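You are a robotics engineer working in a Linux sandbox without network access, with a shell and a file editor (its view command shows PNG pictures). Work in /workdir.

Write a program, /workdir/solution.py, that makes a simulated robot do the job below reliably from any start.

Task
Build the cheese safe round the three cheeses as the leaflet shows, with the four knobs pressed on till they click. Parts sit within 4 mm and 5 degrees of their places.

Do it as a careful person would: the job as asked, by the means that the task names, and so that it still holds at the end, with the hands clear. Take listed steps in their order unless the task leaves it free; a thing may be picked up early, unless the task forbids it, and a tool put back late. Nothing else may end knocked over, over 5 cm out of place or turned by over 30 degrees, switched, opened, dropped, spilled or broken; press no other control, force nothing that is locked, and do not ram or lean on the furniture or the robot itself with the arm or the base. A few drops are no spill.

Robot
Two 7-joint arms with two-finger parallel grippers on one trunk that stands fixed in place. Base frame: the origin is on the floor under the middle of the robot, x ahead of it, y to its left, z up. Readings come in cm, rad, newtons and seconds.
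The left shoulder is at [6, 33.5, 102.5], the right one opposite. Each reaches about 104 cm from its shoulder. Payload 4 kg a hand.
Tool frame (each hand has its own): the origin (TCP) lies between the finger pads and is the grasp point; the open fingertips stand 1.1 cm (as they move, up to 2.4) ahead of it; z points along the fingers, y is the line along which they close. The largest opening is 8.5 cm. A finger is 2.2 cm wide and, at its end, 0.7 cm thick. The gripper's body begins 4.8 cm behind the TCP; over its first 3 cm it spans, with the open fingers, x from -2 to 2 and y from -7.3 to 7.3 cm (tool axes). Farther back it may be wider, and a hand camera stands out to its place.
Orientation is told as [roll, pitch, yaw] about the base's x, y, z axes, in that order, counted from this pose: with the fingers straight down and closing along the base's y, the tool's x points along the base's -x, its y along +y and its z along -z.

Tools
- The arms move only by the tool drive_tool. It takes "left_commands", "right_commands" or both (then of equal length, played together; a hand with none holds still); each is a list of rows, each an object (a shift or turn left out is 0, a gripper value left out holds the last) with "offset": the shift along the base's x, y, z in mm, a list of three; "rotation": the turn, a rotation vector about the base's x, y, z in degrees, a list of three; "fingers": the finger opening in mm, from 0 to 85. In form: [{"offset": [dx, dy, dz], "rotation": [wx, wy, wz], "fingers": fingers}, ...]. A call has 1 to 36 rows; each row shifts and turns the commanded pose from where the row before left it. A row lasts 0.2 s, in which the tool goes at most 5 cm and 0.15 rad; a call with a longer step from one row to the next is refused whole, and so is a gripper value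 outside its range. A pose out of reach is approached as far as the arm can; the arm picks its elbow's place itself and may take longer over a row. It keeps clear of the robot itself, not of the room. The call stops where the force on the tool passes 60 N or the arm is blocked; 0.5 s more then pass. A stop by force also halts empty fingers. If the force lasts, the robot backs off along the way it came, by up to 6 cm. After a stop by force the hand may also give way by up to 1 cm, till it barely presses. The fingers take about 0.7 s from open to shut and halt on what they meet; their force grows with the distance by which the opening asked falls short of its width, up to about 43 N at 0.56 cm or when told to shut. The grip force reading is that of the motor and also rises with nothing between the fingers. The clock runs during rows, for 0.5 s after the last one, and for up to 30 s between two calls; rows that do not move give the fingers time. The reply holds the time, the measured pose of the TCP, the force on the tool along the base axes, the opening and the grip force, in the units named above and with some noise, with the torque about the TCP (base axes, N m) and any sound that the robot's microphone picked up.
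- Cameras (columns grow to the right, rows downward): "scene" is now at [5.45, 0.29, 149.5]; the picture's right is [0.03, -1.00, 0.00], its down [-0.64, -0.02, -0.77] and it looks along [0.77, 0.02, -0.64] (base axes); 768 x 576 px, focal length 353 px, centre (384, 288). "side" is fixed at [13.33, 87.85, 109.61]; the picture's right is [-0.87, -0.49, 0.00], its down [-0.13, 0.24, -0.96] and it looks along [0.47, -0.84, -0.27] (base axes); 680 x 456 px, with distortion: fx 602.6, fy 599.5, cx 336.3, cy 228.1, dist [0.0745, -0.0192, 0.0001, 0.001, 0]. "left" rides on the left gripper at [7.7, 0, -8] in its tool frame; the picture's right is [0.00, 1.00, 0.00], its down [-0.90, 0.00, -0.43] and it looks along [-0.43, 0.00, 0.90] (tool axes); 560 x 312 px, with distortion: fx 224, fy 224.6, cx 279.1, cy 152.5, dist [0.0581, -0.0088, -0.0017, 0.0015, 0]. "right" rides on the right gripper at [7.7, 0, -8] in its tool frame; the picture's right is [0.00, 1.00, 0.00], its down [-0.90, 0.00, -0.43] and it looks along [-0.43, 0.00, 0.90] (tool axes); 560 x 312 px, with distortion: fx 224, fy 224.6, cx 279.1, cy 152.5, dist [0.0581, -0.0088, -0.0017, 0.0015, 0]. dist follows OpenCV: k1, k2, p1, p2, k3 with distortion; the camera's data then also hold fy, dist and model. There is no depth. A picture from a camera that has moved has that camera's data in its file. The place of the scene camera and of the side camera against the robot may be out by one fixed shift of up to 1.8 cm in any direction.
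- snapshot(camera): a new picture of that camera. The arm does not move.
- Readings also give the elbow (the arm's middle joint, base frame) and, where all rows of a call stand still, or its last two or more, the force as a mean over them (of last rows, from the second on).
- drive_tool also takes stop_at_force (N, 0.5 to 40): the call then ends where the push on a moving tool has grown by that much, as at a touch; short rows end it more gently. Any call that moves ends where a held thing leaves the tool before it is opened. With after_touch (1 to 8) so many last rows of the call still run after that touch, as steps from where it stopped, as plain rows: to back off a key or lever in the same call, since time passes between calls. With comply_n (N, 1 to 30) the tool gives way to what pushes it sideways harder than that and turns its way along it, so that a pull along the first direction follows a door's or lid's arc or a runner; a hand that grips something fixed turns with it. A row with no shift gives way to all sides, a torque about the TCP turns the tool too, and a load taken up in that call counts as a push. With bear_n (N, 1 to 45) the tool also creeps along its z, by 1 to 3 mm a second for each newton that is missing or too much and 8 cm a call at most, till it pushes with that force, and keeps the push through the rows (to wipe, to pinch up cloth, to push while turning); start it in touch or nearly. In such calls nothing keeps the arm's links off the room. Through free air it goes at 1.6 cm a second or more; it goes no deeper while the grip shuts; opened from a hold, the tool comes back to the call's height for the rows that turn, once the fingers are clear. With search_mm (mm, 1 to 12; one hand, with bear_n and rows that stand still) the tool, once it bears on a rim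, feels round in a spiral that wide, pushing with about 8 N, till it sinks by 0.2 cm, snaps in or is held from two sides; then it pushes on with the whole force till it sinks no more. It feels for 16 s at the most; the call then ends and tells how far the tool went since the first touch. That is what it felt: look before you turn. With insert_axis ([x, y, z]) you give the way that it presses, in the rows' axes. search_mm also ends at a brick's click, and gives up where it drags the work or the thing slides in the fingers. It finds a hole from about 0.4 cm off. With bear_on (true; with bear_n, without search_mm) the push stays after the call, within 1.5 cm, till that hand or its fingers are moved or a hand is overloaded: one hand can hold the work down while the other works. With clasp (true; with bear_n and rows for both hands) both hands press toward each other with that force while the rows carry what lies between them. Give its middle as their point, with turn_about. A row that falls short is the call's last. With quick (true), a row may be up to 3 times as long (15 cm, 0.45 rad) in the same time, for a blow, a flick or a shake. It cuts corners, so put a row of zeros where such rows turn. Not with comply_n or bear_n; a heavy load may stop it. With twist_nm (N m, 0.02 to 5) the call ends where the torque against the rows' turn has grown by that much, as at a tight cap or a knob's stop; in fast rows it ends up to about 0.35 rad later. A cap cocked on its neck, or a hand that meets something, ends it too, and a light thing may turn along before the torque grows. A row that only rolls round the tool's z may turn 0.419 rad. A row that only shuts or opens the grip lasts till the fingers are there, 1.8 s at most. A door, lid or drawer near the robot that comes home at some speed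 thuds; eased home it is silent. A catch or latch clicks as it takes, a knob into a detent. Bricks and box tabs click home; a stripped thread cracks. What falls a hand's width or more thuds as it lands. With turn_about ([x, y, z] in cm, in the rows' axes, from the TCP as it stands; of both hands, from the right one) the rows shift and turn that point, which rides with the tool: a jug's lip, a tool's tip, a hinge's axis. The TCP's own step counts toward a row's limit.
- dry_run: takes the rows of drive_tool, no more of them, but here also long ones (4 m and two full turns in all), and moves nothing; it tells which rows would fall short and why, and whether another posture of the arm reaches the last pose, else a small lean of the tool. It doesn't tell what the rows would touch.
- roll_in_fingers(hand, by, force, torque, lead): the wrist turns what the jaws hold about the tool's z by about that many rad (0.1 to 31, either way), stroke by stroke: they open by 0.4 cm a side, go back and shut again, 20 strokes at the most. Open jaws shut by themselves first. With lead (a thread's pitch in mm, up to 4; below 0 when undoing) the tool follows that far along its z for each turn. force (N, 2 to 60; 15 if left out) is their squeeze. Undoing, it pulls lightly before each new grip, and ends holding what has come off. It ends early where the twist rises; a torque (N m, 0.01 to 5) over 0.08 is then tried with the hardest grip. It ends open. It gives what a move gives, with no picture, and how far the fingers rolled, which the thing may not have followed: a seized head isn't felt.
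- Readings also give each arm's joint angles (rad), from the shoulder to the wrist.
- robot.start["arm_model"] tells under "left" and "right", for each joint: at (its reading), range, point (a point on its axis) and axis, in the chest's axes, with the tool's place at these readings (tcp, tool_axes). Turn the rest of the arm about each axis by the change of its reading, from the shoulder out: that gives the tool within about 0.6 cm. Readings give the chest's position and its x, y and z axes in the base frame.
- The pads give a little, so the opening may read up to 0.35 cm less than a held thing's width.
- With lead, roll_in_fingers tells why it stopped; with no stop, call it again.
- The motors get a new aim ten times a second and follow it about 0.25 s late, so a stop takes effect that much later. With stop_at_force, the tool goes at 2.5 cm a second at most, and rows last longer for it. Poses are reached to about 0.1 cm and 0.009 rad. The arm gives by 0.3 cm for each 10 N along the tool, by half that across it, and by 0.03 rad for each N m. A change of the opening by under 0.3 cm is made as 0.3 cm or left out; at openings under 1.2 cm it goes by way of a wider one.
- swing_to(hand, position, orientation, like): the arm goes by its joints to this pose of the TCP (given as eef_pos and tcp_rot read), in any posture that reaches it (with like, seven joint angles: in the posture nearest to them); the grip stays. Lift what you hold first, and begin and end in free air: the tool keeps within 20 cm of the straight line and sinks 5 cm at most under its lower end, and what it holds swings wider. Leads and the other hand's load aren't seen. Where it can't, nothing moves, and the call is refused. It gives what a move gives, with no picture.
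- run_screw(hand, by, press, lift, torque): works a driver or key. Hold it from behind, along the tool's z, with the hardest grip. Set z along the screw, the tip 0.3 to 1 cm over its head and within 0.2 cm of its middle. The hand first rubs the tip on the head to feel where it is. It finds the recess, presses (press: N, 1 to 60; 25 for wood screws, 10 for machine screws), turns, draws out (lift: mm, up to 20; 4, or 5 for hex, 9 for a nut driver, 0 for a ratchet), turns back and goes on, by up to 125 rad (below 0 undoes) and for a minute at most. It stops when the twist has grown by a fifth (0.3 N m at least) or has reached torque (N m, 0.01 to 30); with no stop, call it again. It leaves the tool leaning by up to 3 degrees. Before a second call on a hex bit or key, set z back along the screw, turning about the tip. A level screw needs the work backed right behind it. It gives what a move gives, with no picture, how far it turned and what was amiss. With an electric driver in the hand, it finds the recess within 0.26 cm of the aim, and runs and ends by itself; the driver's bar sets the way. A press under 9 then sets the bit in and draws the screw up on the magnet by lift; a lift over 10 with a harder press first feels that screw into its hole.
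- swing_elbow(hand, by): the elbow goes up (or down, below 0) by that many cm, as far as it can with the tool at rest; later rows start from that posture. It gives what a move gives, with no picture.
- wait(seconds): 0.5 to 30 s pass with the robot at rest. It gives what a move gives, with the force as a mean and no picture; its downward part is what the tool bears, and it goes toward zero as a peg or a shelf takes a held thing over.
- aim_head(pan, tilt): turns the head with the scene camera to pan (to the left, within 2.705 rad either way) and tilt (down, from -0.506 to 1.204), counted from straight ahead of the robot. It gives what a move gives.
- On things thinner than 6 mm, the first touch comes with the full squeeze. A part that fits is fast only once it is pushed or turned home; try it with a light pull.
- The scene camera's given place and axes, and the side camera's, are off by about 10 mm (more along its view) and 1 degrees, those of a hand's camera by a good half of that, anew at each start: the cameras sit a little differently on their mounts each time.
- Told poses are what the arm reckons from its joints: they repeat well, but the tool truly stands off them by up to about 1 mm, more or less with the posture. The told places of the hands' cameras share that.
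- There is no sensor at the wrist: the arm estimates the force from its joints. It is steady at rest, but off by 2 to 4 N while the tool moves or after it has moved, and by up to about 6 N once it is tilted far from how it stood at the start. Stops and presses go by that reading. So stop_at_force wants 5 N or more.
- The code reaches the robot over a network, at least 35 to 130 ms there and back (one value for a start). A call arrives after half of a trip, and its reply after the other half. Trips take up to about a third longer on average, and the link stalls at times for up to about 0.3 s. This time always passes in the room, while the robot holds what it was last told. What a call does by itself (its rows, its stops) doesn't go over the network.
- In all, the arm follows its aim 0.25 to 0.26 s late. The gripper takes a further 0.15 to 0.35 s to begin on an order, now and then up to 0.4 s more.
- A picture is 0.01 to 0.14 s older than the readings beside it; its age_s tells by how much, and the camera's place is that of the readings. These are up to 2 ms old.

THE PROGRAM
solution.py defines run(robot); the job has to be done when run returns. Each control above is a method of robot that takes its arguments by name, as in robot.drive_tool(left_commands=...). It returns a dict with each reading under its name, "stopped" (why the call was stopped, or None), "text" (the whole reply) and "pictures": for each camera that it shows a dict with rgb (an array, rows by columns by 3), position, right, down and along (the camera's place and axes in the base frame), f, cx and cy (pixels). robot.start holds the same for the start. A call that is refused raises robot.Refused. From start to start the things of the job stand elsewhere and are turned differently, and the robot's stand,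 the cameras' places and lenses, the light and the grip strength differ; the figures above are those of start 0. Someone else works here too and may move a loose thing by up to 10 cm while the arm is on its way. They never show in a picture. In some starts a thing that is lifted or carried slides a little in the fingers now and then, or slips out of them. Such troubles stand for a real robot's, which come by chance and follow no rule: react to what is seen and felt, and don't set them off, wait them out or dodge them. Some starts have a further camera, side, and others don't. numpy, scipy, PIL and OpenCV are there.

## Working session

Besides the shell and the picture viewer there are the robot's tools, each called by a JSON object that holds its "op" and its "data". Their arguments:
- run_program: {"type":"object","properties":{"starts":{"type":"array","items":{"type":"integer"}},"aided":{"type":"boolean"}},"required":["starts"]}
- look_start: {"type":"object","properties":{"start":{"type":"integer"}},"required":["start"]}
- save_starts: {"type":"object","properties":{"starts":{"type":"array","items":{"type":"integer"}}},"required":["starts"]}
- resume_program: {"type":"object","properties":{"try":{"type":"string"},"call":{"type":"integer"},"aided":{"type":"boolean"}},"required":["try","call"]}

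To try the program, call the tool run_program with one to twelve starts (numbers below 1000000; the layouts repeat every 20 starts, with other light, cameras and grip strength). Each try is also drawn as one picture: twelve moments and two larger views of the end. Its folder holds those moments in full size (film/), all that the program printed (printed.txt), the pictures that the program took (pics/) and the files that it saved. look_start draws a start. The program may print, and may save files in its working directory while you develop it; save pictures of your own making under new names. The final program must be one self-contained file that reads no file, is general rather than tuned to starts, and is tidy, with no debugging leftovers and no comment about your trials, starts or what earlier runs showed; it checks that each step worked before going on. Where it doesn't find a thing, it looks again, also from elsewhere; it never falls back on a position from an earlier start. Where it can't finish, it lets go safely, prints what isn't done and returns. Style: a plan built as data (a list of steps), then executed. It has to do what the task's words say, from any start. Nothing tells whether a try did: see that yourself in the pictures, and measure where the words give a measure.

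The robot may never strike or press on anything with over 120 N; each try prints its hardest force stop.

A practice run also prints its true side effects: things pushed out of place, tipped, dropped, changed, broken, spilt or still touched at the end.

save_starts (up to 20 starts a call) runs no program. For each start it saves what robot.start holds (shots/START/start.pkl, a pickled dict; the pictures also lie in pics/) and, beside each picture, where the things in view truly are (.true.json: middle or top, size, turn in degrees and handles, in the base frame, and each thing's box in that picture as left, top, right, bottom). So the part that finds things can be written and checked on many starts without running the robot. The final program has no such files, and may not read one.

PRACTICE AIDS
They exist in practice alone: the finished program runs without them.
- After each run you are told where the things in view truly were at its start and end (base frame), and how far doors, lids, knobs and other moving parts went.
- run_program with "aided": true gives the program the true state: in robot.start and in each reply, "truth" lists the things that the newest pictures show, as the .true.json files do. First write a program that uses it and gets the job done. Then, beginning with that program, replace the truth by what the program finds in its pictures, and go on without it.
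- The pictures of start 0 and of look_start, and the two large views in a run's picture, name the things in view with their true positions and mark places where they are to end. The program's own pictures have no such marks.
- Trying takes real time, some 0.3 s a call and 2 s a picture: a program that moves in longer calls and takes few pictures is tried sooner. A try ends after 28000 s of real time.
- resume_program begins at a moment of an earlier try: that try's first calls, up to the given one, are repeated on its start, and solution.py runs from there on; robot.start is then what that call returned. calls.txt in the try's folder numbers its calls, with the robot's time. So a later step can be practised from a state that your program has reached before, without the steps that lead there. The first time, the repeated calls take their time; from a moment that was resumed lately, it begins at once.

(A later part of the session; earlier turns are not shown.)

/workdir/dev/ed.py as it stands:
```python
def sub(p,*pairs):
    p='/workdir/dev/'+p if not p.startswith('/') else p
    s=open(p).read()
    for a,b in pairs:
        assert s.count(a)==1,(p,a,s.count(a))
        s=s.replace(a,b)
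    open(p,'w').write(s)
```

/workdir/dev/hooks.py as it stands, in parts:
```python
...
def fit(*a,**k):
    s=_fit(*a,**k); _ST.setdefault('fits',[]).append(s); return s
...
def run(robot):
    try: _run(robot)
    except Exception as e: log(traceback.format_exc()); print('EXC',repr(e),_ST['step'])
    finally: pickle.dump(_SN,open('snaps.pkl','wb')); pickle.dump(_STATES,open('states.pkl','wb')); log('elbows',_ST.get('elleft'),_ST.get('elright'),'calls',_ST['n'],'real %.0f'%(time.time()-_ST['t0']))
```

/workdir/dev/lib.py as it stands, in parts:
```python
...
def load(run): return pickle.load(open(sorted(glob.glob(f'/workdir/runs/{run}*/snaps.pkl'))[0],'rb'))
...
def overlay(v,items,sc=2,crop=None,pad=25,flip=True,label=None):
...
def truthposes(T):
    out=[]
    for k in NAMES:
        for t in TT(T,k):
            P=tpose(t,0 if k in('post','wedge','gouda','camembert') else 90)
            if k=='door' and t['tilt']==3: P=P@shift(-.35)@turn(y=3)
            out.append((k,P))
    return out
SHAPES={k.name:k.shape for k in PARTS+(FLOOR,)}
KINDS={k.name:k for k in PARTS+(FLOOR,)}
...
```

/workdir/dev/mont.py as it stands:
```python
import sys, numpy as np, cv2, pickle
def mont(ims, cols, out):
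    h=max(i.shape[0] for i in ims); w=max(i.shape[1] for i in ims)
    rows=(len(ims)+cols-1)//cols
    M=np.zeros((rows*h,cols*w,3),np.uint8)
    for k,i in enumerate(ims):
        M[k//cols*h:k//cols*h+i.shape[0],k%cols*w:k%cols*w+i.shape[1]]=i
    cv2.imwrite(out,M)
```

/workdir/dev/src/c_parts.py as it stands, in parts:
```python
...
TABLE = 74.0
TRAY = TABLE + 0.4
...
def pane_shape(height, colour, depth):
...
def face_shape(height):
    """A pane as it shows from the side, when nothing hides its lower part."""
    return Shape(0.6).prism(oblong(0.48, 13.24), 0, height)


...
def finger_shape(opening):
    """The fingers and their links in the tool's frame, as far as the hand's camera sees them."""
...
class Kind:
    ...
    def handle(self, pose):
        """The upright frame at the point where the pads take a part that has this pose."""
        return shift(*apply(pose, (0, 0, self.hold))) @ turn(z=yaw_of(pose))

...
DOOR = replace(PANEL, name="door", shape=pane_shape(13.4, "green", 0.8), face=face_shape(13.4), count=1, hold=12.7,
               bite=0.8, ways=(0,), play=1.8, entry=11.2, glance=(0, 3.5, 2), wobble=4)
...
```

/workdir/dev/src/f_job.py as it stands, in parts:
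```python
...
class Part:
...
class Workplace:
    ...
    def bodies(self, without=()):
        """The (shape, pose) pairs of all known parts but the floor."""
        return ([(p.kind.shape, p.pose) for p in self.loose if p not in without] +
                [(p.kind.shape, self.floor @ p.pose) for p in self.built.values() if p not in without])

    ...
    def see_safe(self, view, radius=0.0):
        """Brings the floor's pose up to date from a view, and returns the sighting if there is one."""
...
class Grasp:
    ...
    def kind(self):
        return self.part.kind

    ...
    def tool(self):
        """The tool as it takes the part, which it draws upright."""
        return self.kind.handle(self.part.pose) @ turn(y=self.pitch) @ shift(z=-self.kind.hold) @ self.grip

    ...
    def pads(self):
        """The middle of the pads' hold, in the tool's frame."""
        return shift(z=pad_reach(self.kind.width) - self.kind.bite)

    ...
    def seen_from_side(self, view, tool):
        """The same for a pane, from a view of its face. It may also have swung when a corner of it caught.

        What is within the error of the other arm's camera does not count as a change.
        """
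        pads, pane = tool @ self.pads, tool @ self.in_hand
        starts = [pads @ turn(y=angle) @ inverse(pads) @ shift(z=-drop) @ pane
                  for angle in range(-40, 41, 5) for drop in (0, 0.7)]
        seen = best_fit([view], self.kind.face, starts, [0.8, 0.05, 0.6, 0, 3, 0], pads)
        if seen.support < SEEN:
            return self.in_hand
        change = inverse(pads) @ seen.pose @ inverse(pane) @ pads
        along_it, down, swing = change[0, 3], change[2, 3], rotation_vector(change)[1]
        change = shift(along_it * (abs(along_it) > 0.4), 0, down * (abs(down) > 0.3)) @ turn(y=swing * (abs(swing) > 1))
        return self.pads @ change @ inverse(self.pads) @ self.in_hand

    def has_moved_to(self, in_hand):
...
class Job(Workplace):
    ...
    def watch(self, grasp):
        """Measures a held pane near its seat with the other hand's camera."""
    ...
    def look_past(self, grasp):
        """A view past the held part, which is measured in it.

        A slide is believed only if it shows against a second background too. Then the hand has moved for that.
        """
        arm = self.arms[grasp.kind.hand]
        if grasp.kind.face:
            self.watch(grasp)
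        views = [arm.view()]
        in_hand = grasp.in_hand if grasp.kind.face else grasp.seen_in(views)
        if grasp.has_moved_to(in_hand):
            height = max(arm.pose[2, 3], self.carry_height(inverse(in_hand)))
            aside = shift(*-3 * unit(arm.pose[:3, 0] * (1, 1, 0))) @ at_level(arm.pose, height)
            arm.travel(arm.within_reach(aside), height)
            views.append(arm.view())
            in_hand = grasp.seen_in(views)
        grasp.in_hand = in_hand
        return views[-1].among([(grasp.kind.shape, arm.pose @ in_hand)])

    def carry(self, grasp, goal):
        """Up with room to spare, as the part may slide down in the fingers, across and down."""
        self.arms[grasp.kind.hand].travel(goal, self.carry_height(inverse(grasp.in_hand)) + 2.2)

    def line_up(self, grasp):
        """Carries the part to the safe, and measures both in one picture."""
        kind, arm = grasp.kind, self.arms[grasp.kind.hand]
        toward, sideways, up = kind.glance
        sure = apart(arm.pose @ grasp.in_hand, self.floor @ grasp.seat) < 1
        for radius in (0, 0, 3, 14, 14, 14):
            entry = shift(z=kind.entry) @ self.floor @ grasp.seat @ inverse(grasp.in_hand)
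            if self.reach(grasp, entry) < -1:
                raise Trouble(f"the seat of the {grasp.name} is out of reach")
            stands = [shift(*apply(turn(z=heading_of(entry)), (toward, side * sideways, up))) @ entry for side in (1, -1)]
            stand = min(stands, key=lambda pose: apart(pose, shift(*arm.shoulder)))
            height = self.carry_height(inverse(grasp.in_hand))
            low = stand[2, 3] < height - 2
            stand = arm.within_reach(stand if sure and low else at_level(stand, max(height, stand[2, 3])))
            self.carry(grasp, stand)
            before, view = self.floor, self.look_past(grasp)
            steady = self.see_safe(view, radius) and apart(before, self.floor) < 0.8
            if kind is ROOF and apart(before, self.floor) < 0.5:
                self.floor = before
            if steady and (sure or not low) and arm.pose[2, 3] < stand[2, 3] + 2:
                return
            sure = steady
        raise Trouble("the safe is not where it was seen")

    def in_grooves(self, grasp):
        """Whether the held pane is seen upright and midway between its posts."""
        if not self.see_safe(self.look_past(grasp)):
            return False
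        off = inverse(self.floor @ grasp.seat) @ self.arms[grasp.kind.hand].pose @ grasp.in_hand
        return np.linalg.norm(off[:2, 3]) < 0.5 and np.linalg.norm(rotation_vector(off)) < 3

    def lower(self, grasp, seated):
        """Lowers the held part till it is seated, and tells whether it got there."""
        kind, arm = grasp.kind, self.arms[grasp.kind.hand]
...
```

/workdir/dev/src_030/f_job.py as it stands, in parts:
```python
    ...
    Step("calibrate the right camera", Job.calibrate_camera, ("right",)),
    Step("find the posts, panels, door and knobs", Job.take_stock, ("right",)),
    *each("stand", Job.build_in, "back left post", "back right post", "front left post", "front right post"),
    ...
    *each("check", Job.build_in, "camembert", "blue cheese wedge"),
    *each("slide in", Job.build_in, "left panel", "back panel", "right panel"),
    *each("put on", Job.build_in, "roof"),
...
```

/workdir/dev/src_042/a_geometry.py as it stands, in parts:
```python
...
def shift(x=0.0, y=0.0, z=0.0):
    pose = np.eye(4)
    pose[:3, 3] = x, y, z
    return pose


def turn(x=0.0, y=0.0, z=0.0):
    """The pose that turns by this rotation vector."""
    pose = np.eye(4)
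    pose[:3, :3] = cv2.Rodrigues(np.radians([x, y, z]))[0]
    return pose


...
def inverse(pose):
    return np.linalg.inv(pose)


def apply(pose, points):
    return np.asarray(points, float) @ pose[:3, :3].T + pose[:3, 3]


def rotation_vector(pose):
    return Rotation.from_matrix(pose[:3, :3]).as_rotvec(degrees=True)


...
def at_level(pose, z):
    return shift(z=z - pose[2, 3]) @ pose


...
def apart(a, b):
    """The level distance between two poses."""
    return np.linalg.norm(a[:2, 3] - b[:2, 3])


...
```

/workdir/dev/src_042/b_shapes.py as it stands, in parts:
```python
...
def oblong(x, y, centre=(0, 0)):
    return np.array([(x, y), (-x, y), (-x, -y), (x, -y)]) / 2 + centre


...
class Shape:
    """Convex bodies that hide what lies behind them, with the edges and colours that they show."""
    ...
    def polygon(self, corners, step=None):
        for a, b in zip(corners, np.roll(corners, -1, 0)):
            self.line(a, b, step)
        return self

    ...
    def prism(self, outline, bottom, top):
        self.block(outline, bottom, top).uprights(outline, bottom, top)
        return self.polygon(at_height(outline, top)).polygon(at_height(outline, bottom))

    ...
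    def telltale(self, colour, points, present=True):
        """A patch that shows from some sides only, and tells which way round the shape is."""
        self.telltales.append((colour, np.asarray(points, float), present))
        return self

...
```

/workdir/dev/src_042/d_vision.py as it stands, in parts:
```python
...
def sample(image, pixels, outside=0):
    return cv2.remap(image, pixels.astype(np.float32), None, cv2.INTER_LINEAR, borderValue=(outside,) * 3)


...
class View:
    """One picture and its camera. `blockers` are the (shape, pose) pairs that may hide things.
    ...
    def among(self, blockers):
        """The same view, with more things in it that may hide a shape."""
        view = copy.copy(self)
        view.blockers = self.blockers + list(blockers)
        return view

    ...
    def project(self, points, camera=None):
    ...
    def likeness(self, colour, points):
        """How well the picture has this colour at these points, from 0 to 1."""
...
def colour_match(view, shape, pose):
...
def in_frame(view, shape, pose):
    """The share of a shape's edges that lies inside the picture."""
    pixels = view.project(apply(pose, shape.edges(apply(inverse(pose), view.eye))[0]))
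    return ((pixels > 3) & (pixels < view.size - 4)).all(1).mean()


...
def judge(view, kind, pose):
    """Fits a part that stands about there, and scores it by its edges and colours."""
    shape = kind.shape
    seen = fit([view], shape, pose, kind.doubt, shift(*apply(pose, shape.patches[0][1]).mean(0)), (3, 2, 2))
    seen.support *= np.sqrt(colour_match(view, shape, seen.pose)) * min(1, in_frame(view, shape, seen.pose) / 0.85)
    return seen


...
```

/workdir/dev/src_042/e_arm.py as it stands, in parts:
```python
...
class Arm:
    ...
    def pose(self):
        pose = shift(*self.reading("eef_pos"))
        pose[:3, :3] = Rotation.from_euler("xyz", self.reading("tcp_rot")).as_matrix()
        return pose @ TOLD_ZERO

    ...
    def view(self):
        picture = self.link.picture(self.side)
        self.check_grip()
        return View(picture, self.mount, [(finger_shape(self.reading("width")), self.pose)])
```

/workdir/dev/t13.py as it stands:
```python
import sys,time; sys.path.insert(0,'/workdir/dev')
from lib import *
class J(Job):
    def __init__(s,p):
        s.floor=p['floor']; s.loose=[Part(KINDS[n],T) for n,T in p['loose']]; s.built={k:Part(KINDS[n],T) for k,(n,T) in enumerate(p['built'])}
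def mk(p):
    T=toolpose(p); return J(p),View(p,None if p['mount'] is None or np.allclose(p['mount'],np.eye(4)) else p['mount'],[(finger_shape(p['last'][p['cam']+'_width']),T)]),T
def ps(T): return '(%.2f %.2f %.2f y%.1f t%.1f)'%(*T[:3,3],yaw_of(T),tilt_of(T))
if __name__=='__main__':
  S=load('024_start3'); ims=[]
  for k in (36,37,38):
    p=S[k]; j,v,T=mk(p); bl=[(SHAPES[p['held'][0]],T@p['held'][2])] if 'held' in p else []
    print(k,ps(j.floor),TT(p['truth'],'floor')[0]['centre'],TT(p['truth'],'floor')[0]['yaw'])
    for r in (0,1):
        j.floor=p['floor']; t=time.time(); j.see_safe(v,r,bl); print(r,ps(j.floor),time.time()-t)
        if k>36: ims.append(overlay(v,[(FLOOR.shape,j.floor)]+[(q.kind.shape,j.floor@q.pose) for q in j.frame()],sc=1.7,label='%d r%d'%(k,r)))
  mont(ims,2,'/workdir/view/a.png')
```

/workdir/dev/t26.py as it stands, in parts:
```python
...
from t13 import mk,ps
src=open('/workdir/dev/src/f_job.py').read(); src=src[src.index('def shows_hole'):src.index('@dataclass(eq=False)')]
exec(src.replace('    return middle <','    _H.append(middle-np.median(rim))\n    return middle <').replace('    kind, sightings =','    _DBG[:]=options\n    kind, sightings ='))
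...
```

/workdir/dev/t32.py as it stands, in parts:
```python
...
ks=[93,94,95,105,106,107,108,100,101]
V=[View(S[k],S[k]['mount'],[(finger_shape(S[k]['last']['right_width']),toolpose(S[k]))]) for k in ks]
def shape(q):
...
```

View /workdir/view/a.png

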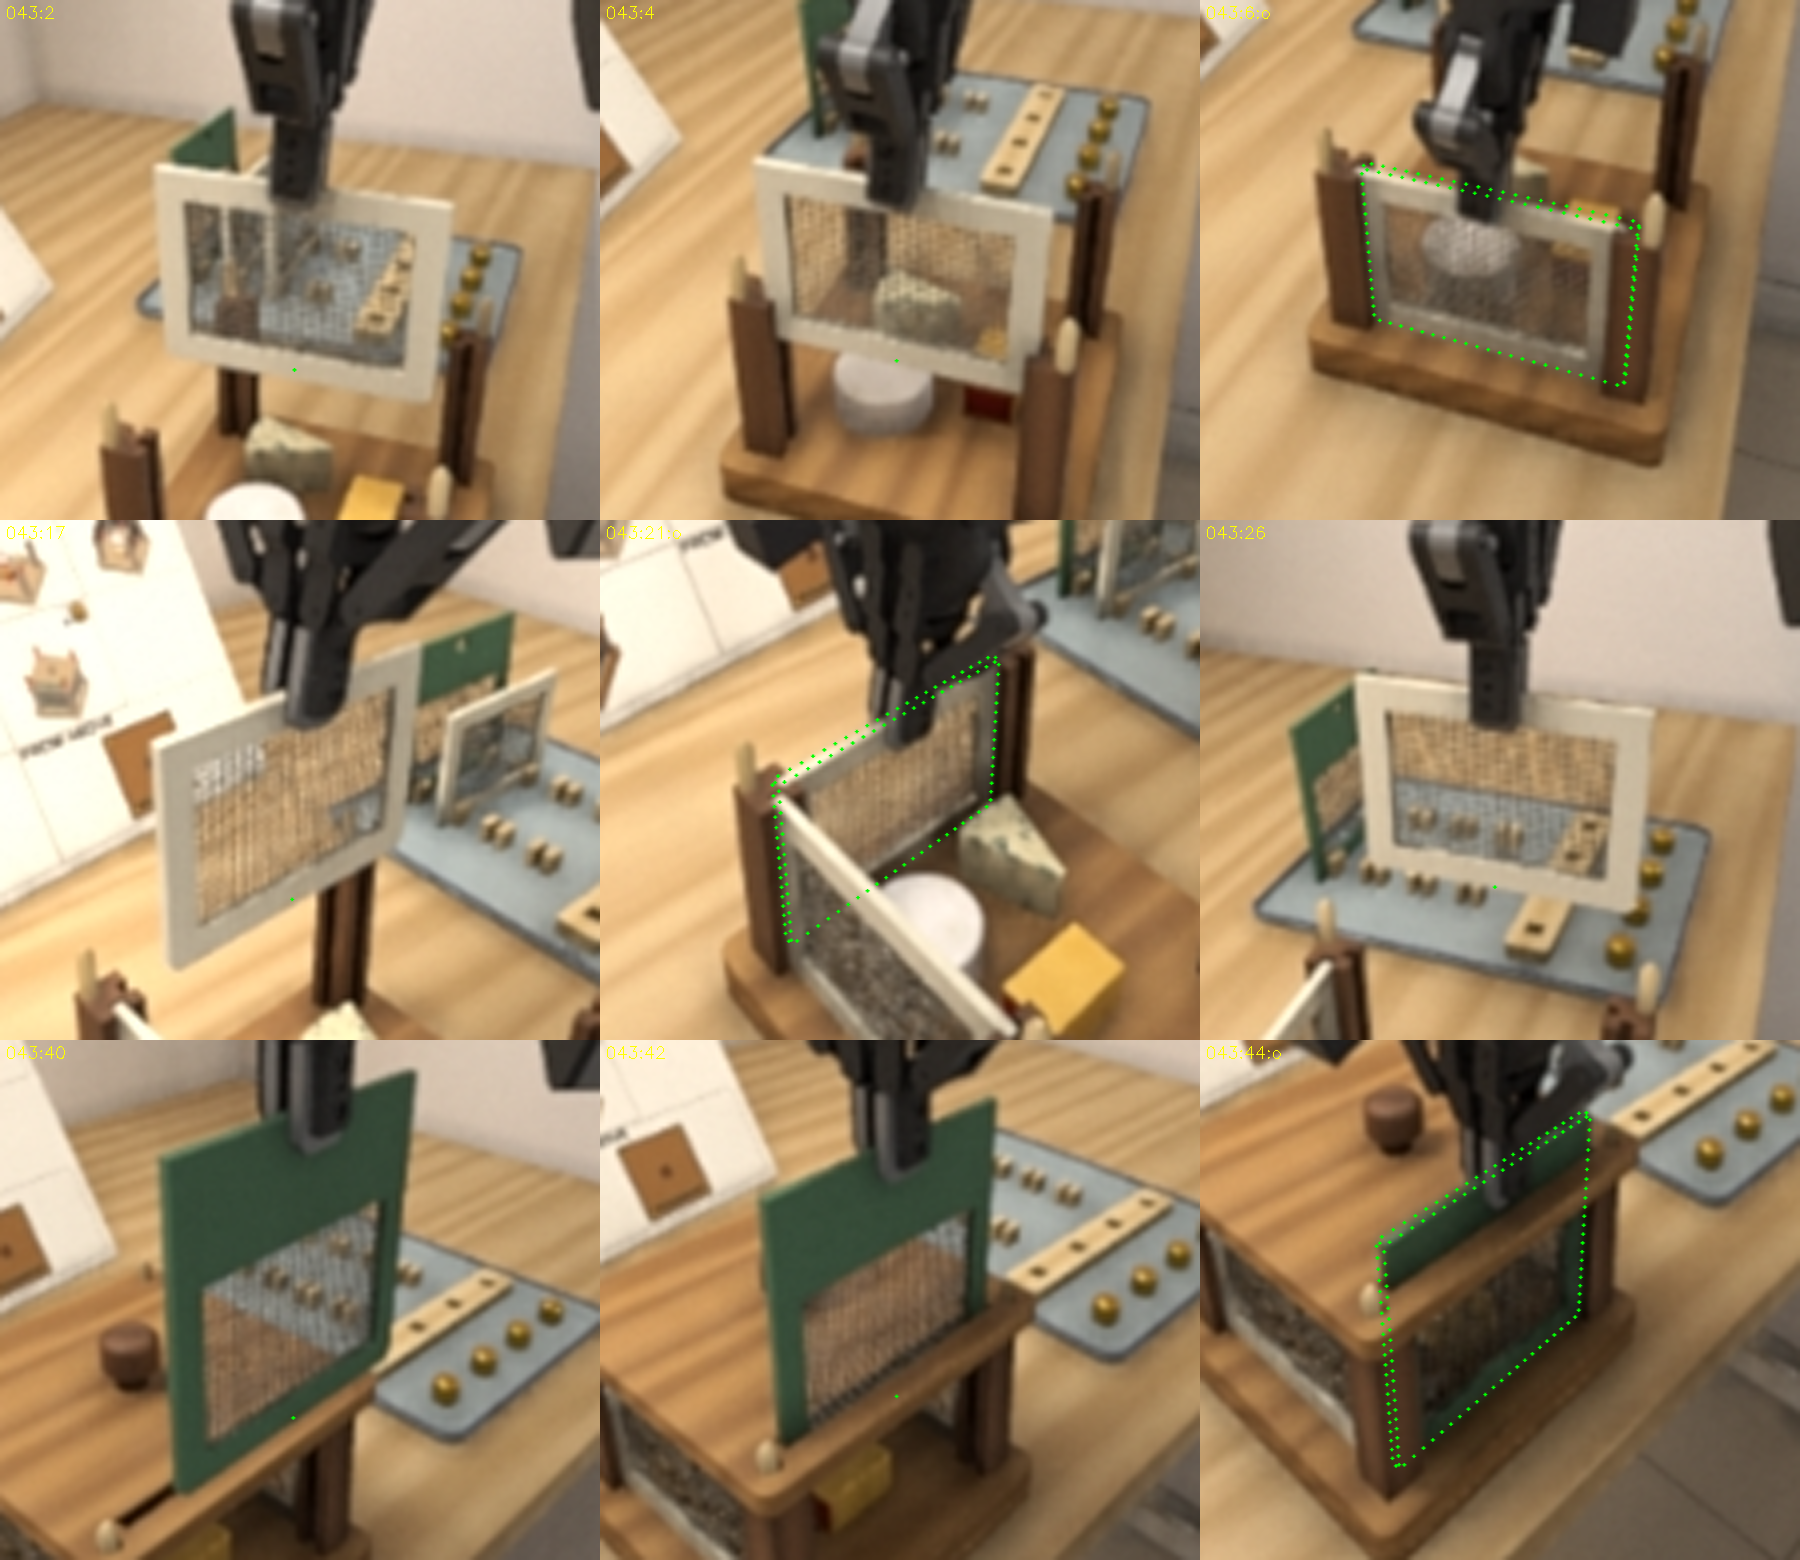

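```bash
cd /workdir && cat > dev/t38.py <<'E'
import sys; sys.path.insert(0,'/workdir/dev')
from lib import *
S=load('043')
for k in (2,4,8,10,17,19,26,28,40):
    p=S[k]; v=View(p,p['mount']); n,ih,r,tool,_=p['side']; kind=KINDS[n]
    T=fit([v],kind.face,tool@r,[.5,.05,.5,0,2,0],tool).pose
    side=np.sign(apply(inverse(T),v.eye)[0])*0.24
    ys=np.arange(-7.5,7.5,.02); zs=np.arange(-1,kind.shape.height+1,.02)
    def prof(P):
        c=sample(v.image,v.project(apply(T,P))); c=c.mean(1); g=np.linalg.norm(c[5:]-c[:-5],axis=1); return g
    g=prof(np.array([[(side,y,z) for z in np.arange(2.5,7,.2)] for y in ys])); t=ys[2:-3]+.01
    pk=lambda g,t,a,b: t[(t>a)&(t<b)][g[(t>a)&(t<b)].argmax()].round(2)
    o=[pk(g,t,-7.3,-6.1),pk(g,t,-6,-4.5),pk(g,t,4.5,6),pk(g,t,6.1,7.3)]
    g=prof(np.array([[(side,y,z) for y in np.r_[np.arange(-4.5,-1.8,.2),np.arange(2,4.5,.2)]] for z in zs])); t=zs[2:-3]+.01
    H=kind.shape.height
    print(k,n,o,[pk(g,t,-.6,.6),pk(g,t,.7,2.2),pk(g,t,7.5,9.2),pk(g,t,H-.5,H+.8)],apply(inverse(T),v.eye).round())
E
python3 dev/t38.py
```

```text
2 panel [np.float64(-6.63), np.float64(-5.19), np.float64(5.23), np.float64(6.63)] [np.float64(-0.09), np.float64(1.53), np.float64(8.37), np.float64(9.97)] [-34. -10.  24.]
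4 panel [np.float64(-6.65), np.float64(-5.23), np.float64(5.19), np.float64(6.65)] [np.float64(-0.01), np.float64(1.55), np.float64(8.37), np.float64(10.09)] [-31. -10.  29.]
8 panel [np.float64(-6.59), np.float64(-5.25), np.float64(5.23), np.float64(6.59)] [np.float64(-0.01), np.float64(1.57), np.float64(8.33), np.float64(9.97)] [-34. -11.  24.]
10 panel [np.float64(-6.65), np.float64(-5.21), np.float64(5.25), np.float64(6.71)] [np.float64(-0.05), np.float64(1.61), np.float64(8.35), np.float64(10.11)] [-31. -11.  29.]
17 panel [np.float64(-6.61), np.float64(-5.27), np.float64(5.09), np.float64(6.63)] [np.float64(-0.21), np.float64(1.57), np.float64(7.75), np.float64(9.79)] [-21.  21.  24.]
19 panel [np.float64(-6.65), np.float64(-5.25), np.float64(5.39), np.float64(6.73)] [np.float64(0.03), np.float64(2.05), np.float64(8.43), np.float64(10.21)] [-25.  21.  29.]
26 panel [np.float64(-6.67), np.float64(-5.23), np.float64(5.19), np.float64(6.59)] [np.float64(-0.09), np.float64(1.47), np.float64(8.35), np.float64(9.95)] [-34. -11.  24.]
28 panel [np.float64(-6.67), np.float64(-5.25), np.float64(5.19), np.float64(6.63)] [np.float64(0.03), np.float64(1.49), np.float64(8.29), np.float64(10.03)] [-31. -11.  29.]
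40 door [np.float64(-6.55), np.float64(-4.53), np.float64(5.31), np.float64(6.97)] [np.float64(-0.03), np.float64(1.91), np.float64(8.45), np.float64(13.57)] [-19.  24.  23.]
```

```bash
cd /workdir && python3 - <<'E'
import sys; sys.path.insert(0,'dev')
from ed import sub
sub('src/c_parts.py',
('''    """A pane as it shows from the side, when nothing hides its lower part."""
    return Shape(0.6).prism(oblong(0.48, 13.24), 0, height)
''','''    """A pane as it shows from the side, with its window of gauze."""
    shape = Shape(0.6).prism(oblong(0.48, 13.24), 0, height)
    for x in (-0.23, 0.23):
        shape.polygon(np.c_[np.full(4, x), oblong(10.44, 7.0, (0, 4.9))])
    return shape
'''.replace('0.23','0.24')))
sub('src/f_job.py',
('''        change = shift(along_it * (abs(along_it) > 0.4), 0, down * (abs(down) > 0.3)) @ turn(y=swing * (abs(swing) > 1))
''','''        change = shift(along_it * (abs(along_it) > 0.4), 0, down * (abs(down) > 0.3))
        change = change @ turn(y=swing * (abs(swing) > 1.5))
'''),
('''        """A view past the held part, which is measured in it.
''','''        """A view past the held part, which is measured in it unless it is a pane.
'''),
('''        if grasp.kind.face:
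            self.watch(grasp)
        views = [arm.view()]
''','''        views = [arm.view()]
'''),
('''            self.carry(grasp, stand)
            before,''','''            self.carry(grasp, stand)
            if kind.face:
                self.watch(grasp)
            before,'''),
('''        """Whether the held pane is seen upright and midway between its posts."""
        if not self.see_safe(self.look_past(grasp)):
            return False
        off = inverse(self.floor @ grasp.seat) @ self.arms[grasp.kind.hand].pose @ grasp.in_hand
''','''        """Whether the held pane is seen upright and midway between its posts."""
        arm = self.arms[grasp.kind.hand]
        if (arm.pose @ grasp.in_hand)[2, 3] > TABLE + grasp.kind.entry / 2:
            self.watch(grasp)
        if not self.see_safe(self.look_past(grasp)):
            return False
        off = inverse(self.floor @ grasp.seat) @ arm.pose @ grasp.in_hand
'''))
E
cat > dev/t39.py <<'E'
"""side fits again, with perturbed beliefs"""
import sys,time; sys.path.insert(0,'/workdir/dev')
from t13 import *
S=load(sys.argv[1]); rng=np.random.default_rng(0)
def six(T): return '[%5.2f %5.2f %5.2f | %4.1f]'%(*T[:3,3],rotation_vector(T)[1])
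_bf=best_fit; L=[]
import lib
def bf(*a):
    r=_bf(*a); L.append(r); return r
lib.__dict__['best_fit']=bf
for k,p in enumerate(S):
    if 'side' not in p: continue
    n,ih,r,tool,taken=p['side']; j,v,T=mk(p); kind=KINDS[n]
    if (tool@ih)[2,3]<80: continue
    v=v.among(j.bodies()+[(finger_shape(.5),tool)]); out=[]
    for dx,dz,a in ((0,0,0),(1.2,0,0),(-1.2,-.8,0),(0,0,17),(0.3,0.5,-33)):
        g=Grasp(n,Part(kind,tool),tool,tool); g.in_hand=g.pads@shift(dx,0,dz)@turn(y=a)@inverse(g.pads)@taken
        t=time.time(); g.seen_from_side(v,tool); t=time.time()-t; pads=tool@g.pads
        out.append(six(inverse(pads)@L[-1].pose@inverse(tool@taken)@pads)+' %.2f'%L[-1].support)
    print(k,n,*out,'%.1fs'%t)
E
python3 dev/t39.py 043
```

```text
2 panel [-0.08  0.01  0.27 |  0.3] 0.83 [-0.08  0.01  0.27 |  0.3] 0.83 [-1.57 -0.05  0.11 |  0.2] 0.67 [-0.08  0.01  0.27 |  0.3] 0.83 [-0.08  0.01  0.27 |  0.3] 0.83 0.5s
4 panel [-0.11  0.01  0.32 |  0.7] 0.83 [-0.10  0.01  0.31 |  0.5] 0.83 [-1.36 -0.13 -1.53 |  0.2] 0.65 [-0.11  0.01  0.32 |  0.7] 0.83 [-0.10  0.01  0.31 |  0.5] 0.82 0.5s
8 panel [-0.04  0.04  0.28 | -0.1] 0.82 [-0.04  0.03  0.29 | -0.3] 0.82 [-1.42  0.04  0.15 |  0.4] 0.64 [-0.04  0.04  0.28 | -0.1] 0.82 [-0.04  0.04  0.29 | -0.2] 0.82 0.5s
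10 panel [-0.09  0.02  0.27 |  0.3] 0.79 [-0.06  0.01  0.26 | -0.2] 0.78 [-1.17  0.05  0.09 | -1.8] 0.56 [-0.07  0.01  0.24 | -0.0] 0.80 [-0.09  0.01  0.27 |  0.2] 0.79 0.5s
17 panel [-0.18  0.02  0.01 | -0.0] 0.75 [ 1.18  0.03  0.27 |  0.1] 0.56 [-0.20  0.03  0.02 |  0.1] 0.75 [-0.18  0.02  0.01 |  0.1] 0.75 [-0.16  0.02  0.02 | -0.2] 0.74 0.5s
19 panel [-0.16  0.00 -0.00 | -0.2] 0.77 [ 1.20  0.00  0.25 | -0.3] 0.61 [-0.19  0.02  0.02 | -0.1] 0.76 [-0.16 -0.00 -0.00 | -0.2] 0.76 [-0.15 -0.01  0.00 | -0.2] 0.77 0.5s
26 panel [-0.09 -0.01 -0.17 | -0.3] 0.84 [-0.08 -0.01 -0.17 | -0.4] 0.84 [-0.09 -0.01 -0.17 | -0.3] 0.84 [-0.09 -0.01 -0.17 | -0.3] 0.84 [-0.08 -0.01 -0.17 | -0.3] 0.84 0.5s
28 panel [-0.08  0.02 -0.16 | -0.2] 0.83 [ 1.34  0.04 -0.15 |  0.0] 0.65 [-0.08 -0.00 -0.20 | -0.2] 0.83 [-0.07  0.02 -0.17 | -0.2] 0.83 [-0.07  0.02 -0.18 | -0.2] 0.82 0.5s
40 door [-0.08  0.04  0.34 |  0.2] 0.61 [-0.07  0.04  0.33 |  0.2] 0.61 [-0.11  0.07  0.36 |  0.2] 0.61 [-0.08  0.05  0.34 |  0.2] 0.61 [-0.05  0.04  0.33 |  0.1] 0.60 0.5s
42 door [ 0.18 -0.01  0.31 | -0.8] 0.61 [ 0.20 -0.02  0.30 | -0.8] 0.61 [ 0.13 -0.01  0.31 | -0.4] 0.60 [ 0.17 -0.01  0.31 | -0.7] 0.61 [ 0.18 -0.01  0.31 | -0.8] 0.61 0.5s
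```

```bash
cd /workdir && python3 - <<'E'
import sys; sys.path.insert(0,'dev')
from ed import sub
sub('src/f_job.py',
('''        starts = [pads @ turn(y=angle) @ inverse(pads) @ shift(z=-drop) @ pane
                  for angle in range(-40, 41, 5) for drop in (0, 0.7)]
''','''        starts = [pads @ turn(y=angle) @ shift(way) @ inverse(pads) @ shift(z=-drop) @ pane
                  for angle in range(-40, 41, 5) for way in (0, 1.2, -1.2) for drop in (0, 0.7)]
'''))
E
cat > dev/t40.py <<'E'
"""panes: support at the true pose and beside it, old and new colour test"""
import sys,glob; sys.path.insert(0,'/workdir/dev')
from t13 import *
def variant(kind,inn,out):
    c,h=kind.shape.patches[0][0],kind.shape.height
    s=pane_shape(h,c,0.05 if c=='ivory' else 0.8); s.telltales=[]
    if inn:
        for e in (1,-1):
            s.telltale(c,[(0,e*y,h) for y in inn])
            if out: s.telltale(c,[(0,e*y,h) for y in out],present=False)
    return replace(kind,shape=s)
V=[(None,None),((5.9,6.2),None),((5.9,6.2),(7.1,7.4))]
R={}
for f in sorted(glob.glob('/workdir/runs/03[07]*/snaps.pkl')):
    S=pickle.load(open(f,'rb')); run=f.split('/')[-2]; first=True
    for k,p in enumerate(S):
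        if p['cam']!='right' or not p.get('truth') or 'held' in p: continue
        stock='find the posts' in p['name']; near=('slide in' in p['name']) and 1.5<p['last']['right_width']<2.5 and S[k-1]['name']!=p['name']
        if not(stock or near): continue
        j,v,T=mk(p); TP=[x for x in truthposes(p['truth']) if x[1][2,3]<75]
        for n,P in TP:
            if n not in('panel','door') or in_frame(v,SHAPES[n],P)<0.9 or near and apart(P,T)>3: continue
            vv=v.among([(SHAPES[a],b) for a,b in TP if b is not P and a!='floor']); kind=KINDS[n]; g=at_level(kind.handle(P),TRAY)
            for i,x in enumerate(V):
                kk=variant(kind,*x); s=judge(vv,kk,g); fs=[judge(vv,kk,g@shift(y=d)) for d in(-5,-3,-1.5,1.5,3,5)]
                R.setdefault((n,'stock' if stock else 'near',i),[]).append((s.support,max([0]+[q.support for q in fs if apart(kk.handle(q.pose),g)>.9]),run,k))
for key,r in sorted(R.items()):
    a=np.array([x[:2] for x in r]); print(key,len(a),'true',np.percentile(a[:,0],[0,5,25,50]).round(2),'false',np.percentile(a[:,1],[50,75,95,100]).round(2),[x[2:] for x in sorted(r)[:2]])
E
time python3 dev/t40.py
```

```text
('door', 'near', 0) 18 true [0.35 0.39 0.48 0.8 ] false [0.51 0.56 0.59 0.62] [('030_start6', 77), ('030_start11', 75)]
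('door', 'near', 1) 18 true [0.21 0.23 0.38 0.8 ] false [0.36 0.4  0.43 0.44] [('030_start6', 77), ('030_start11', 75)]
('door', 'near', 2) 18 true [0.18 0.22 0.37 0.77] false [0.32 0.36 0.39 0.39] [('030_start6', 77), ('030_start11', 75)]
('door', 'stock', 0) 26 true [0.73 0.79 0.87 0.93] false [0.51 0.54 0.58 0.62] [('030_start12', 18), ('030_start12', 16)]
('door', 'stock', 1) 26 true [0.73 0.79 0.87 0.93] false [0.43 0.49 0.55 0.62] [('030_start12', 18), ('030_start12', 16)]
('door', 'stock', 2) 26 true [0.73 0.78 0.87 0.93] false [0.37 0.42 0.48 0.54] [('030_start12', 18), ('030_start12', 16)]
('panel', 'near', 0) 56 true [0.75 0.8  0.88 0.9 ] false [0.59 0.62 0.65 0.66] [('030_start8', 73), ('037_start16', 71)]
('panel', 'near', 1) 56 true [0.74 0.77 0.85 0.89] false [0.5  0.53 0.58 0.61] [('030_start8', 73), ('037_start22', 62)]
('panel', 'near', 2) 56 true [0.66 0.71 0.77 0.8 ] false [0.42 0.45 0.48 0.53] [('037_start16', 71), ('030_start8', 73)]
('panel', 'stock', 0) 184 true [0.62 0.8  0.86 0.89] false [0.6  0.64 0.69 0.73] [('030_start12', 18), ('030_start9', 17)]
('panel', 'stock', 1) 184 true [0.62 0.79 0.86 0.89] false [0.51 0.55 0.61 0.66] [('030_start12', 18), ('030_start9', 17)]
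('panel', 'stock', 2) 184 true [0.49 0.67 0.74 0.79] false [0.42 0.47 0.52 0.61] [('030_start9', 17), ('037_start19', 20)]
real	0m48.649s
user	0m48.001s
sys	0m0.747s
```

```bash
cd /workdir && cat > dev/t41.py <<'E'
import sys,glob; sys.path.insert(0,'/workdir/dev')
from t13 import *
ims=[]
for f in sorted(glob.glob('/workdir/runs/03[07]*/snaps.pkl')):
    S=pickle.load(open(f,'rb')); run=f.split('/')[-2]
    for k,p in enumerate(S):
        if p['cam']!='right' or not p.get('truth') or 'held' in p: continue
        if not(('door' in p['name']) and 'slide' in p['name'] and S[k-1]['name']!=p['name']): continue
        j,v,T=mk(p); P=[b for a,b in truthposes(p['truth']) if a=='door'][0]; g=at_level(DOOR.handle(P),TRAY); s=judge(v,DOOR,g)
        pts=apply(s.pose,DOOR.shape.patches[0][1]); tn=sample(v.tones,v.project(pts)[None])[0]
        print(run,k,'%.2f col %.2f'%(s.support,colour_match(v,DOOR.shape,s.pose)),(inverse(g)@DOOR.handle(s.pose))[:3,3].round(2),v.likeness('green',pts[None])[0].round(1),tn[2].round(2),apply(inverse(P),v.eye).round(1))
        if s.support<.6 and len(ims)<6: ims.append(overlay(v,[(DOOR.shape,s.pose)],sc=3,crop=(100,312,*v.project(pts[2])),label=run[4:]))
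mont(ims,6,'/workdir/view/a.png')
E
python3 dev/t41.py
```

```text
030_start1 80 0.86 col 1.00 [ 0.08  0.03 12.67] [1. 1. 1. 1. 1.] [-0.23  0.29 -0.35] [-0.9  8.1 28.5]
030_start11 75 0.40 col 0.53 [-0.11  0.09 12.75] [0.  0.2 0.3 0.5 0.3] [-0.07  0.18 -0.7 ] [ 0.2  7.5 27. ]
030_start12 76 0.81 col 0.99 [-0.1   0.01 12.73] [1. 1. 1. 1. 1.] [-0.26  0.28 -0.4 ] [-0.7  7.4 28.7]
030_start13 79 0.43 col 0.73 [-0.12  0.01 12.77] [0.9 0.5 0.6 0.8 0. ] [-0.1   0.15 -0.56] [ 0.1 -7.3 28.1]
030_start14 74 0.81 col 0.99 [ 0.07  0.02 12.61] [1. 1. 1. 1. 1.] [-0.19  0.22 -0.24] [-1.  -7.5 28.3]
030_start15 76 0.68 col 0.98 [-0.08 -0.05 12.65] [1. 1. 1. 1. 1.] [-0.3   0.3  -0.38] [-1.   7.8 27.6]
030_start18 76 0.84 col 1.00 [-0.03  0.18 12.69] [1. 1. 1. 1. 1.] [-0.25  0.27 -0.41] [-3.5  7.7 28.1]
030_start6 77 0.35 col 0.57 [-0.   -0.06 12.71] [0.  0.3 1.  0.2 0.3] [-0.14  0.25 -0.78] [ 0.4  8.6 28.8]
030_start8 81 0.41 col 0.89 [ 0.02 -0.01 12.67] [0. 1. 1. 1. 1.] [-0.16  0.19 -0.5 ] [-0.8  7.8 29. ]
030_start9 81 0.87 col 1.00 [ 0.12  0.02 12.65] [1. 1. 1. 1. 1.] [-0.23  0.29 -0.38] [-0.7  7.4 27.6]
037_start12 86 0.71 col 0.99 [-0.07 -0.01 12.6 ] [1. 1. 1. 1. 1.] [-0.27  0.28 -0.41] [-0.6  7.5 28.5]
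037_start16 81 0.83 col 0.99 [ 0.08 -0.09 12.66] [1. 1. 1. 1. 1.] [-0.28  0.26 -0.35] [-0.5  7.5 28.1]
037_start19 82 0.90 col 1.00 [-0.02 -0.04 12.64] [1. 1. 1. 1. 1.] [-0.25  0.27 -0.32] [-1.1  8.1 28.5]
037_start22 82 0.84 col 0.89 [ 0.03 -0.01 12.66] [1. 1. 1. 1. 1.] [-0.34  0.22 -0.3 ] [-1.2  7.9 29.1]
037_start25 78 0.47 col 0.87 [ 0.05  0.08 12.63] [0. 1. 1. 1. 1.] [-0.19  0.19 -0.79] [-1.   7.8 29.2]
037_start4 81 0.79 col 1.00 [ 0.07  0.05 12.71] [1. 1. 1. 1. 1.] [-0.24  0.25 -0.42] [-2.4  6.9 27.2]
037_start6 78 0.88 col 0.98 [ 0.02 -0.1  12.7 ] [1. 1. 1. 1. 1.] [-0.25  0.28 -0.35] [-0.9  8.  28.6]
037_start7 79 0.52 col 0.99 [ 0.08  0.07 12.68] [1. 1. 1. 1. 1.] [-0.23  0.25 -0.33] [-0.7  7.4 28.3]
```

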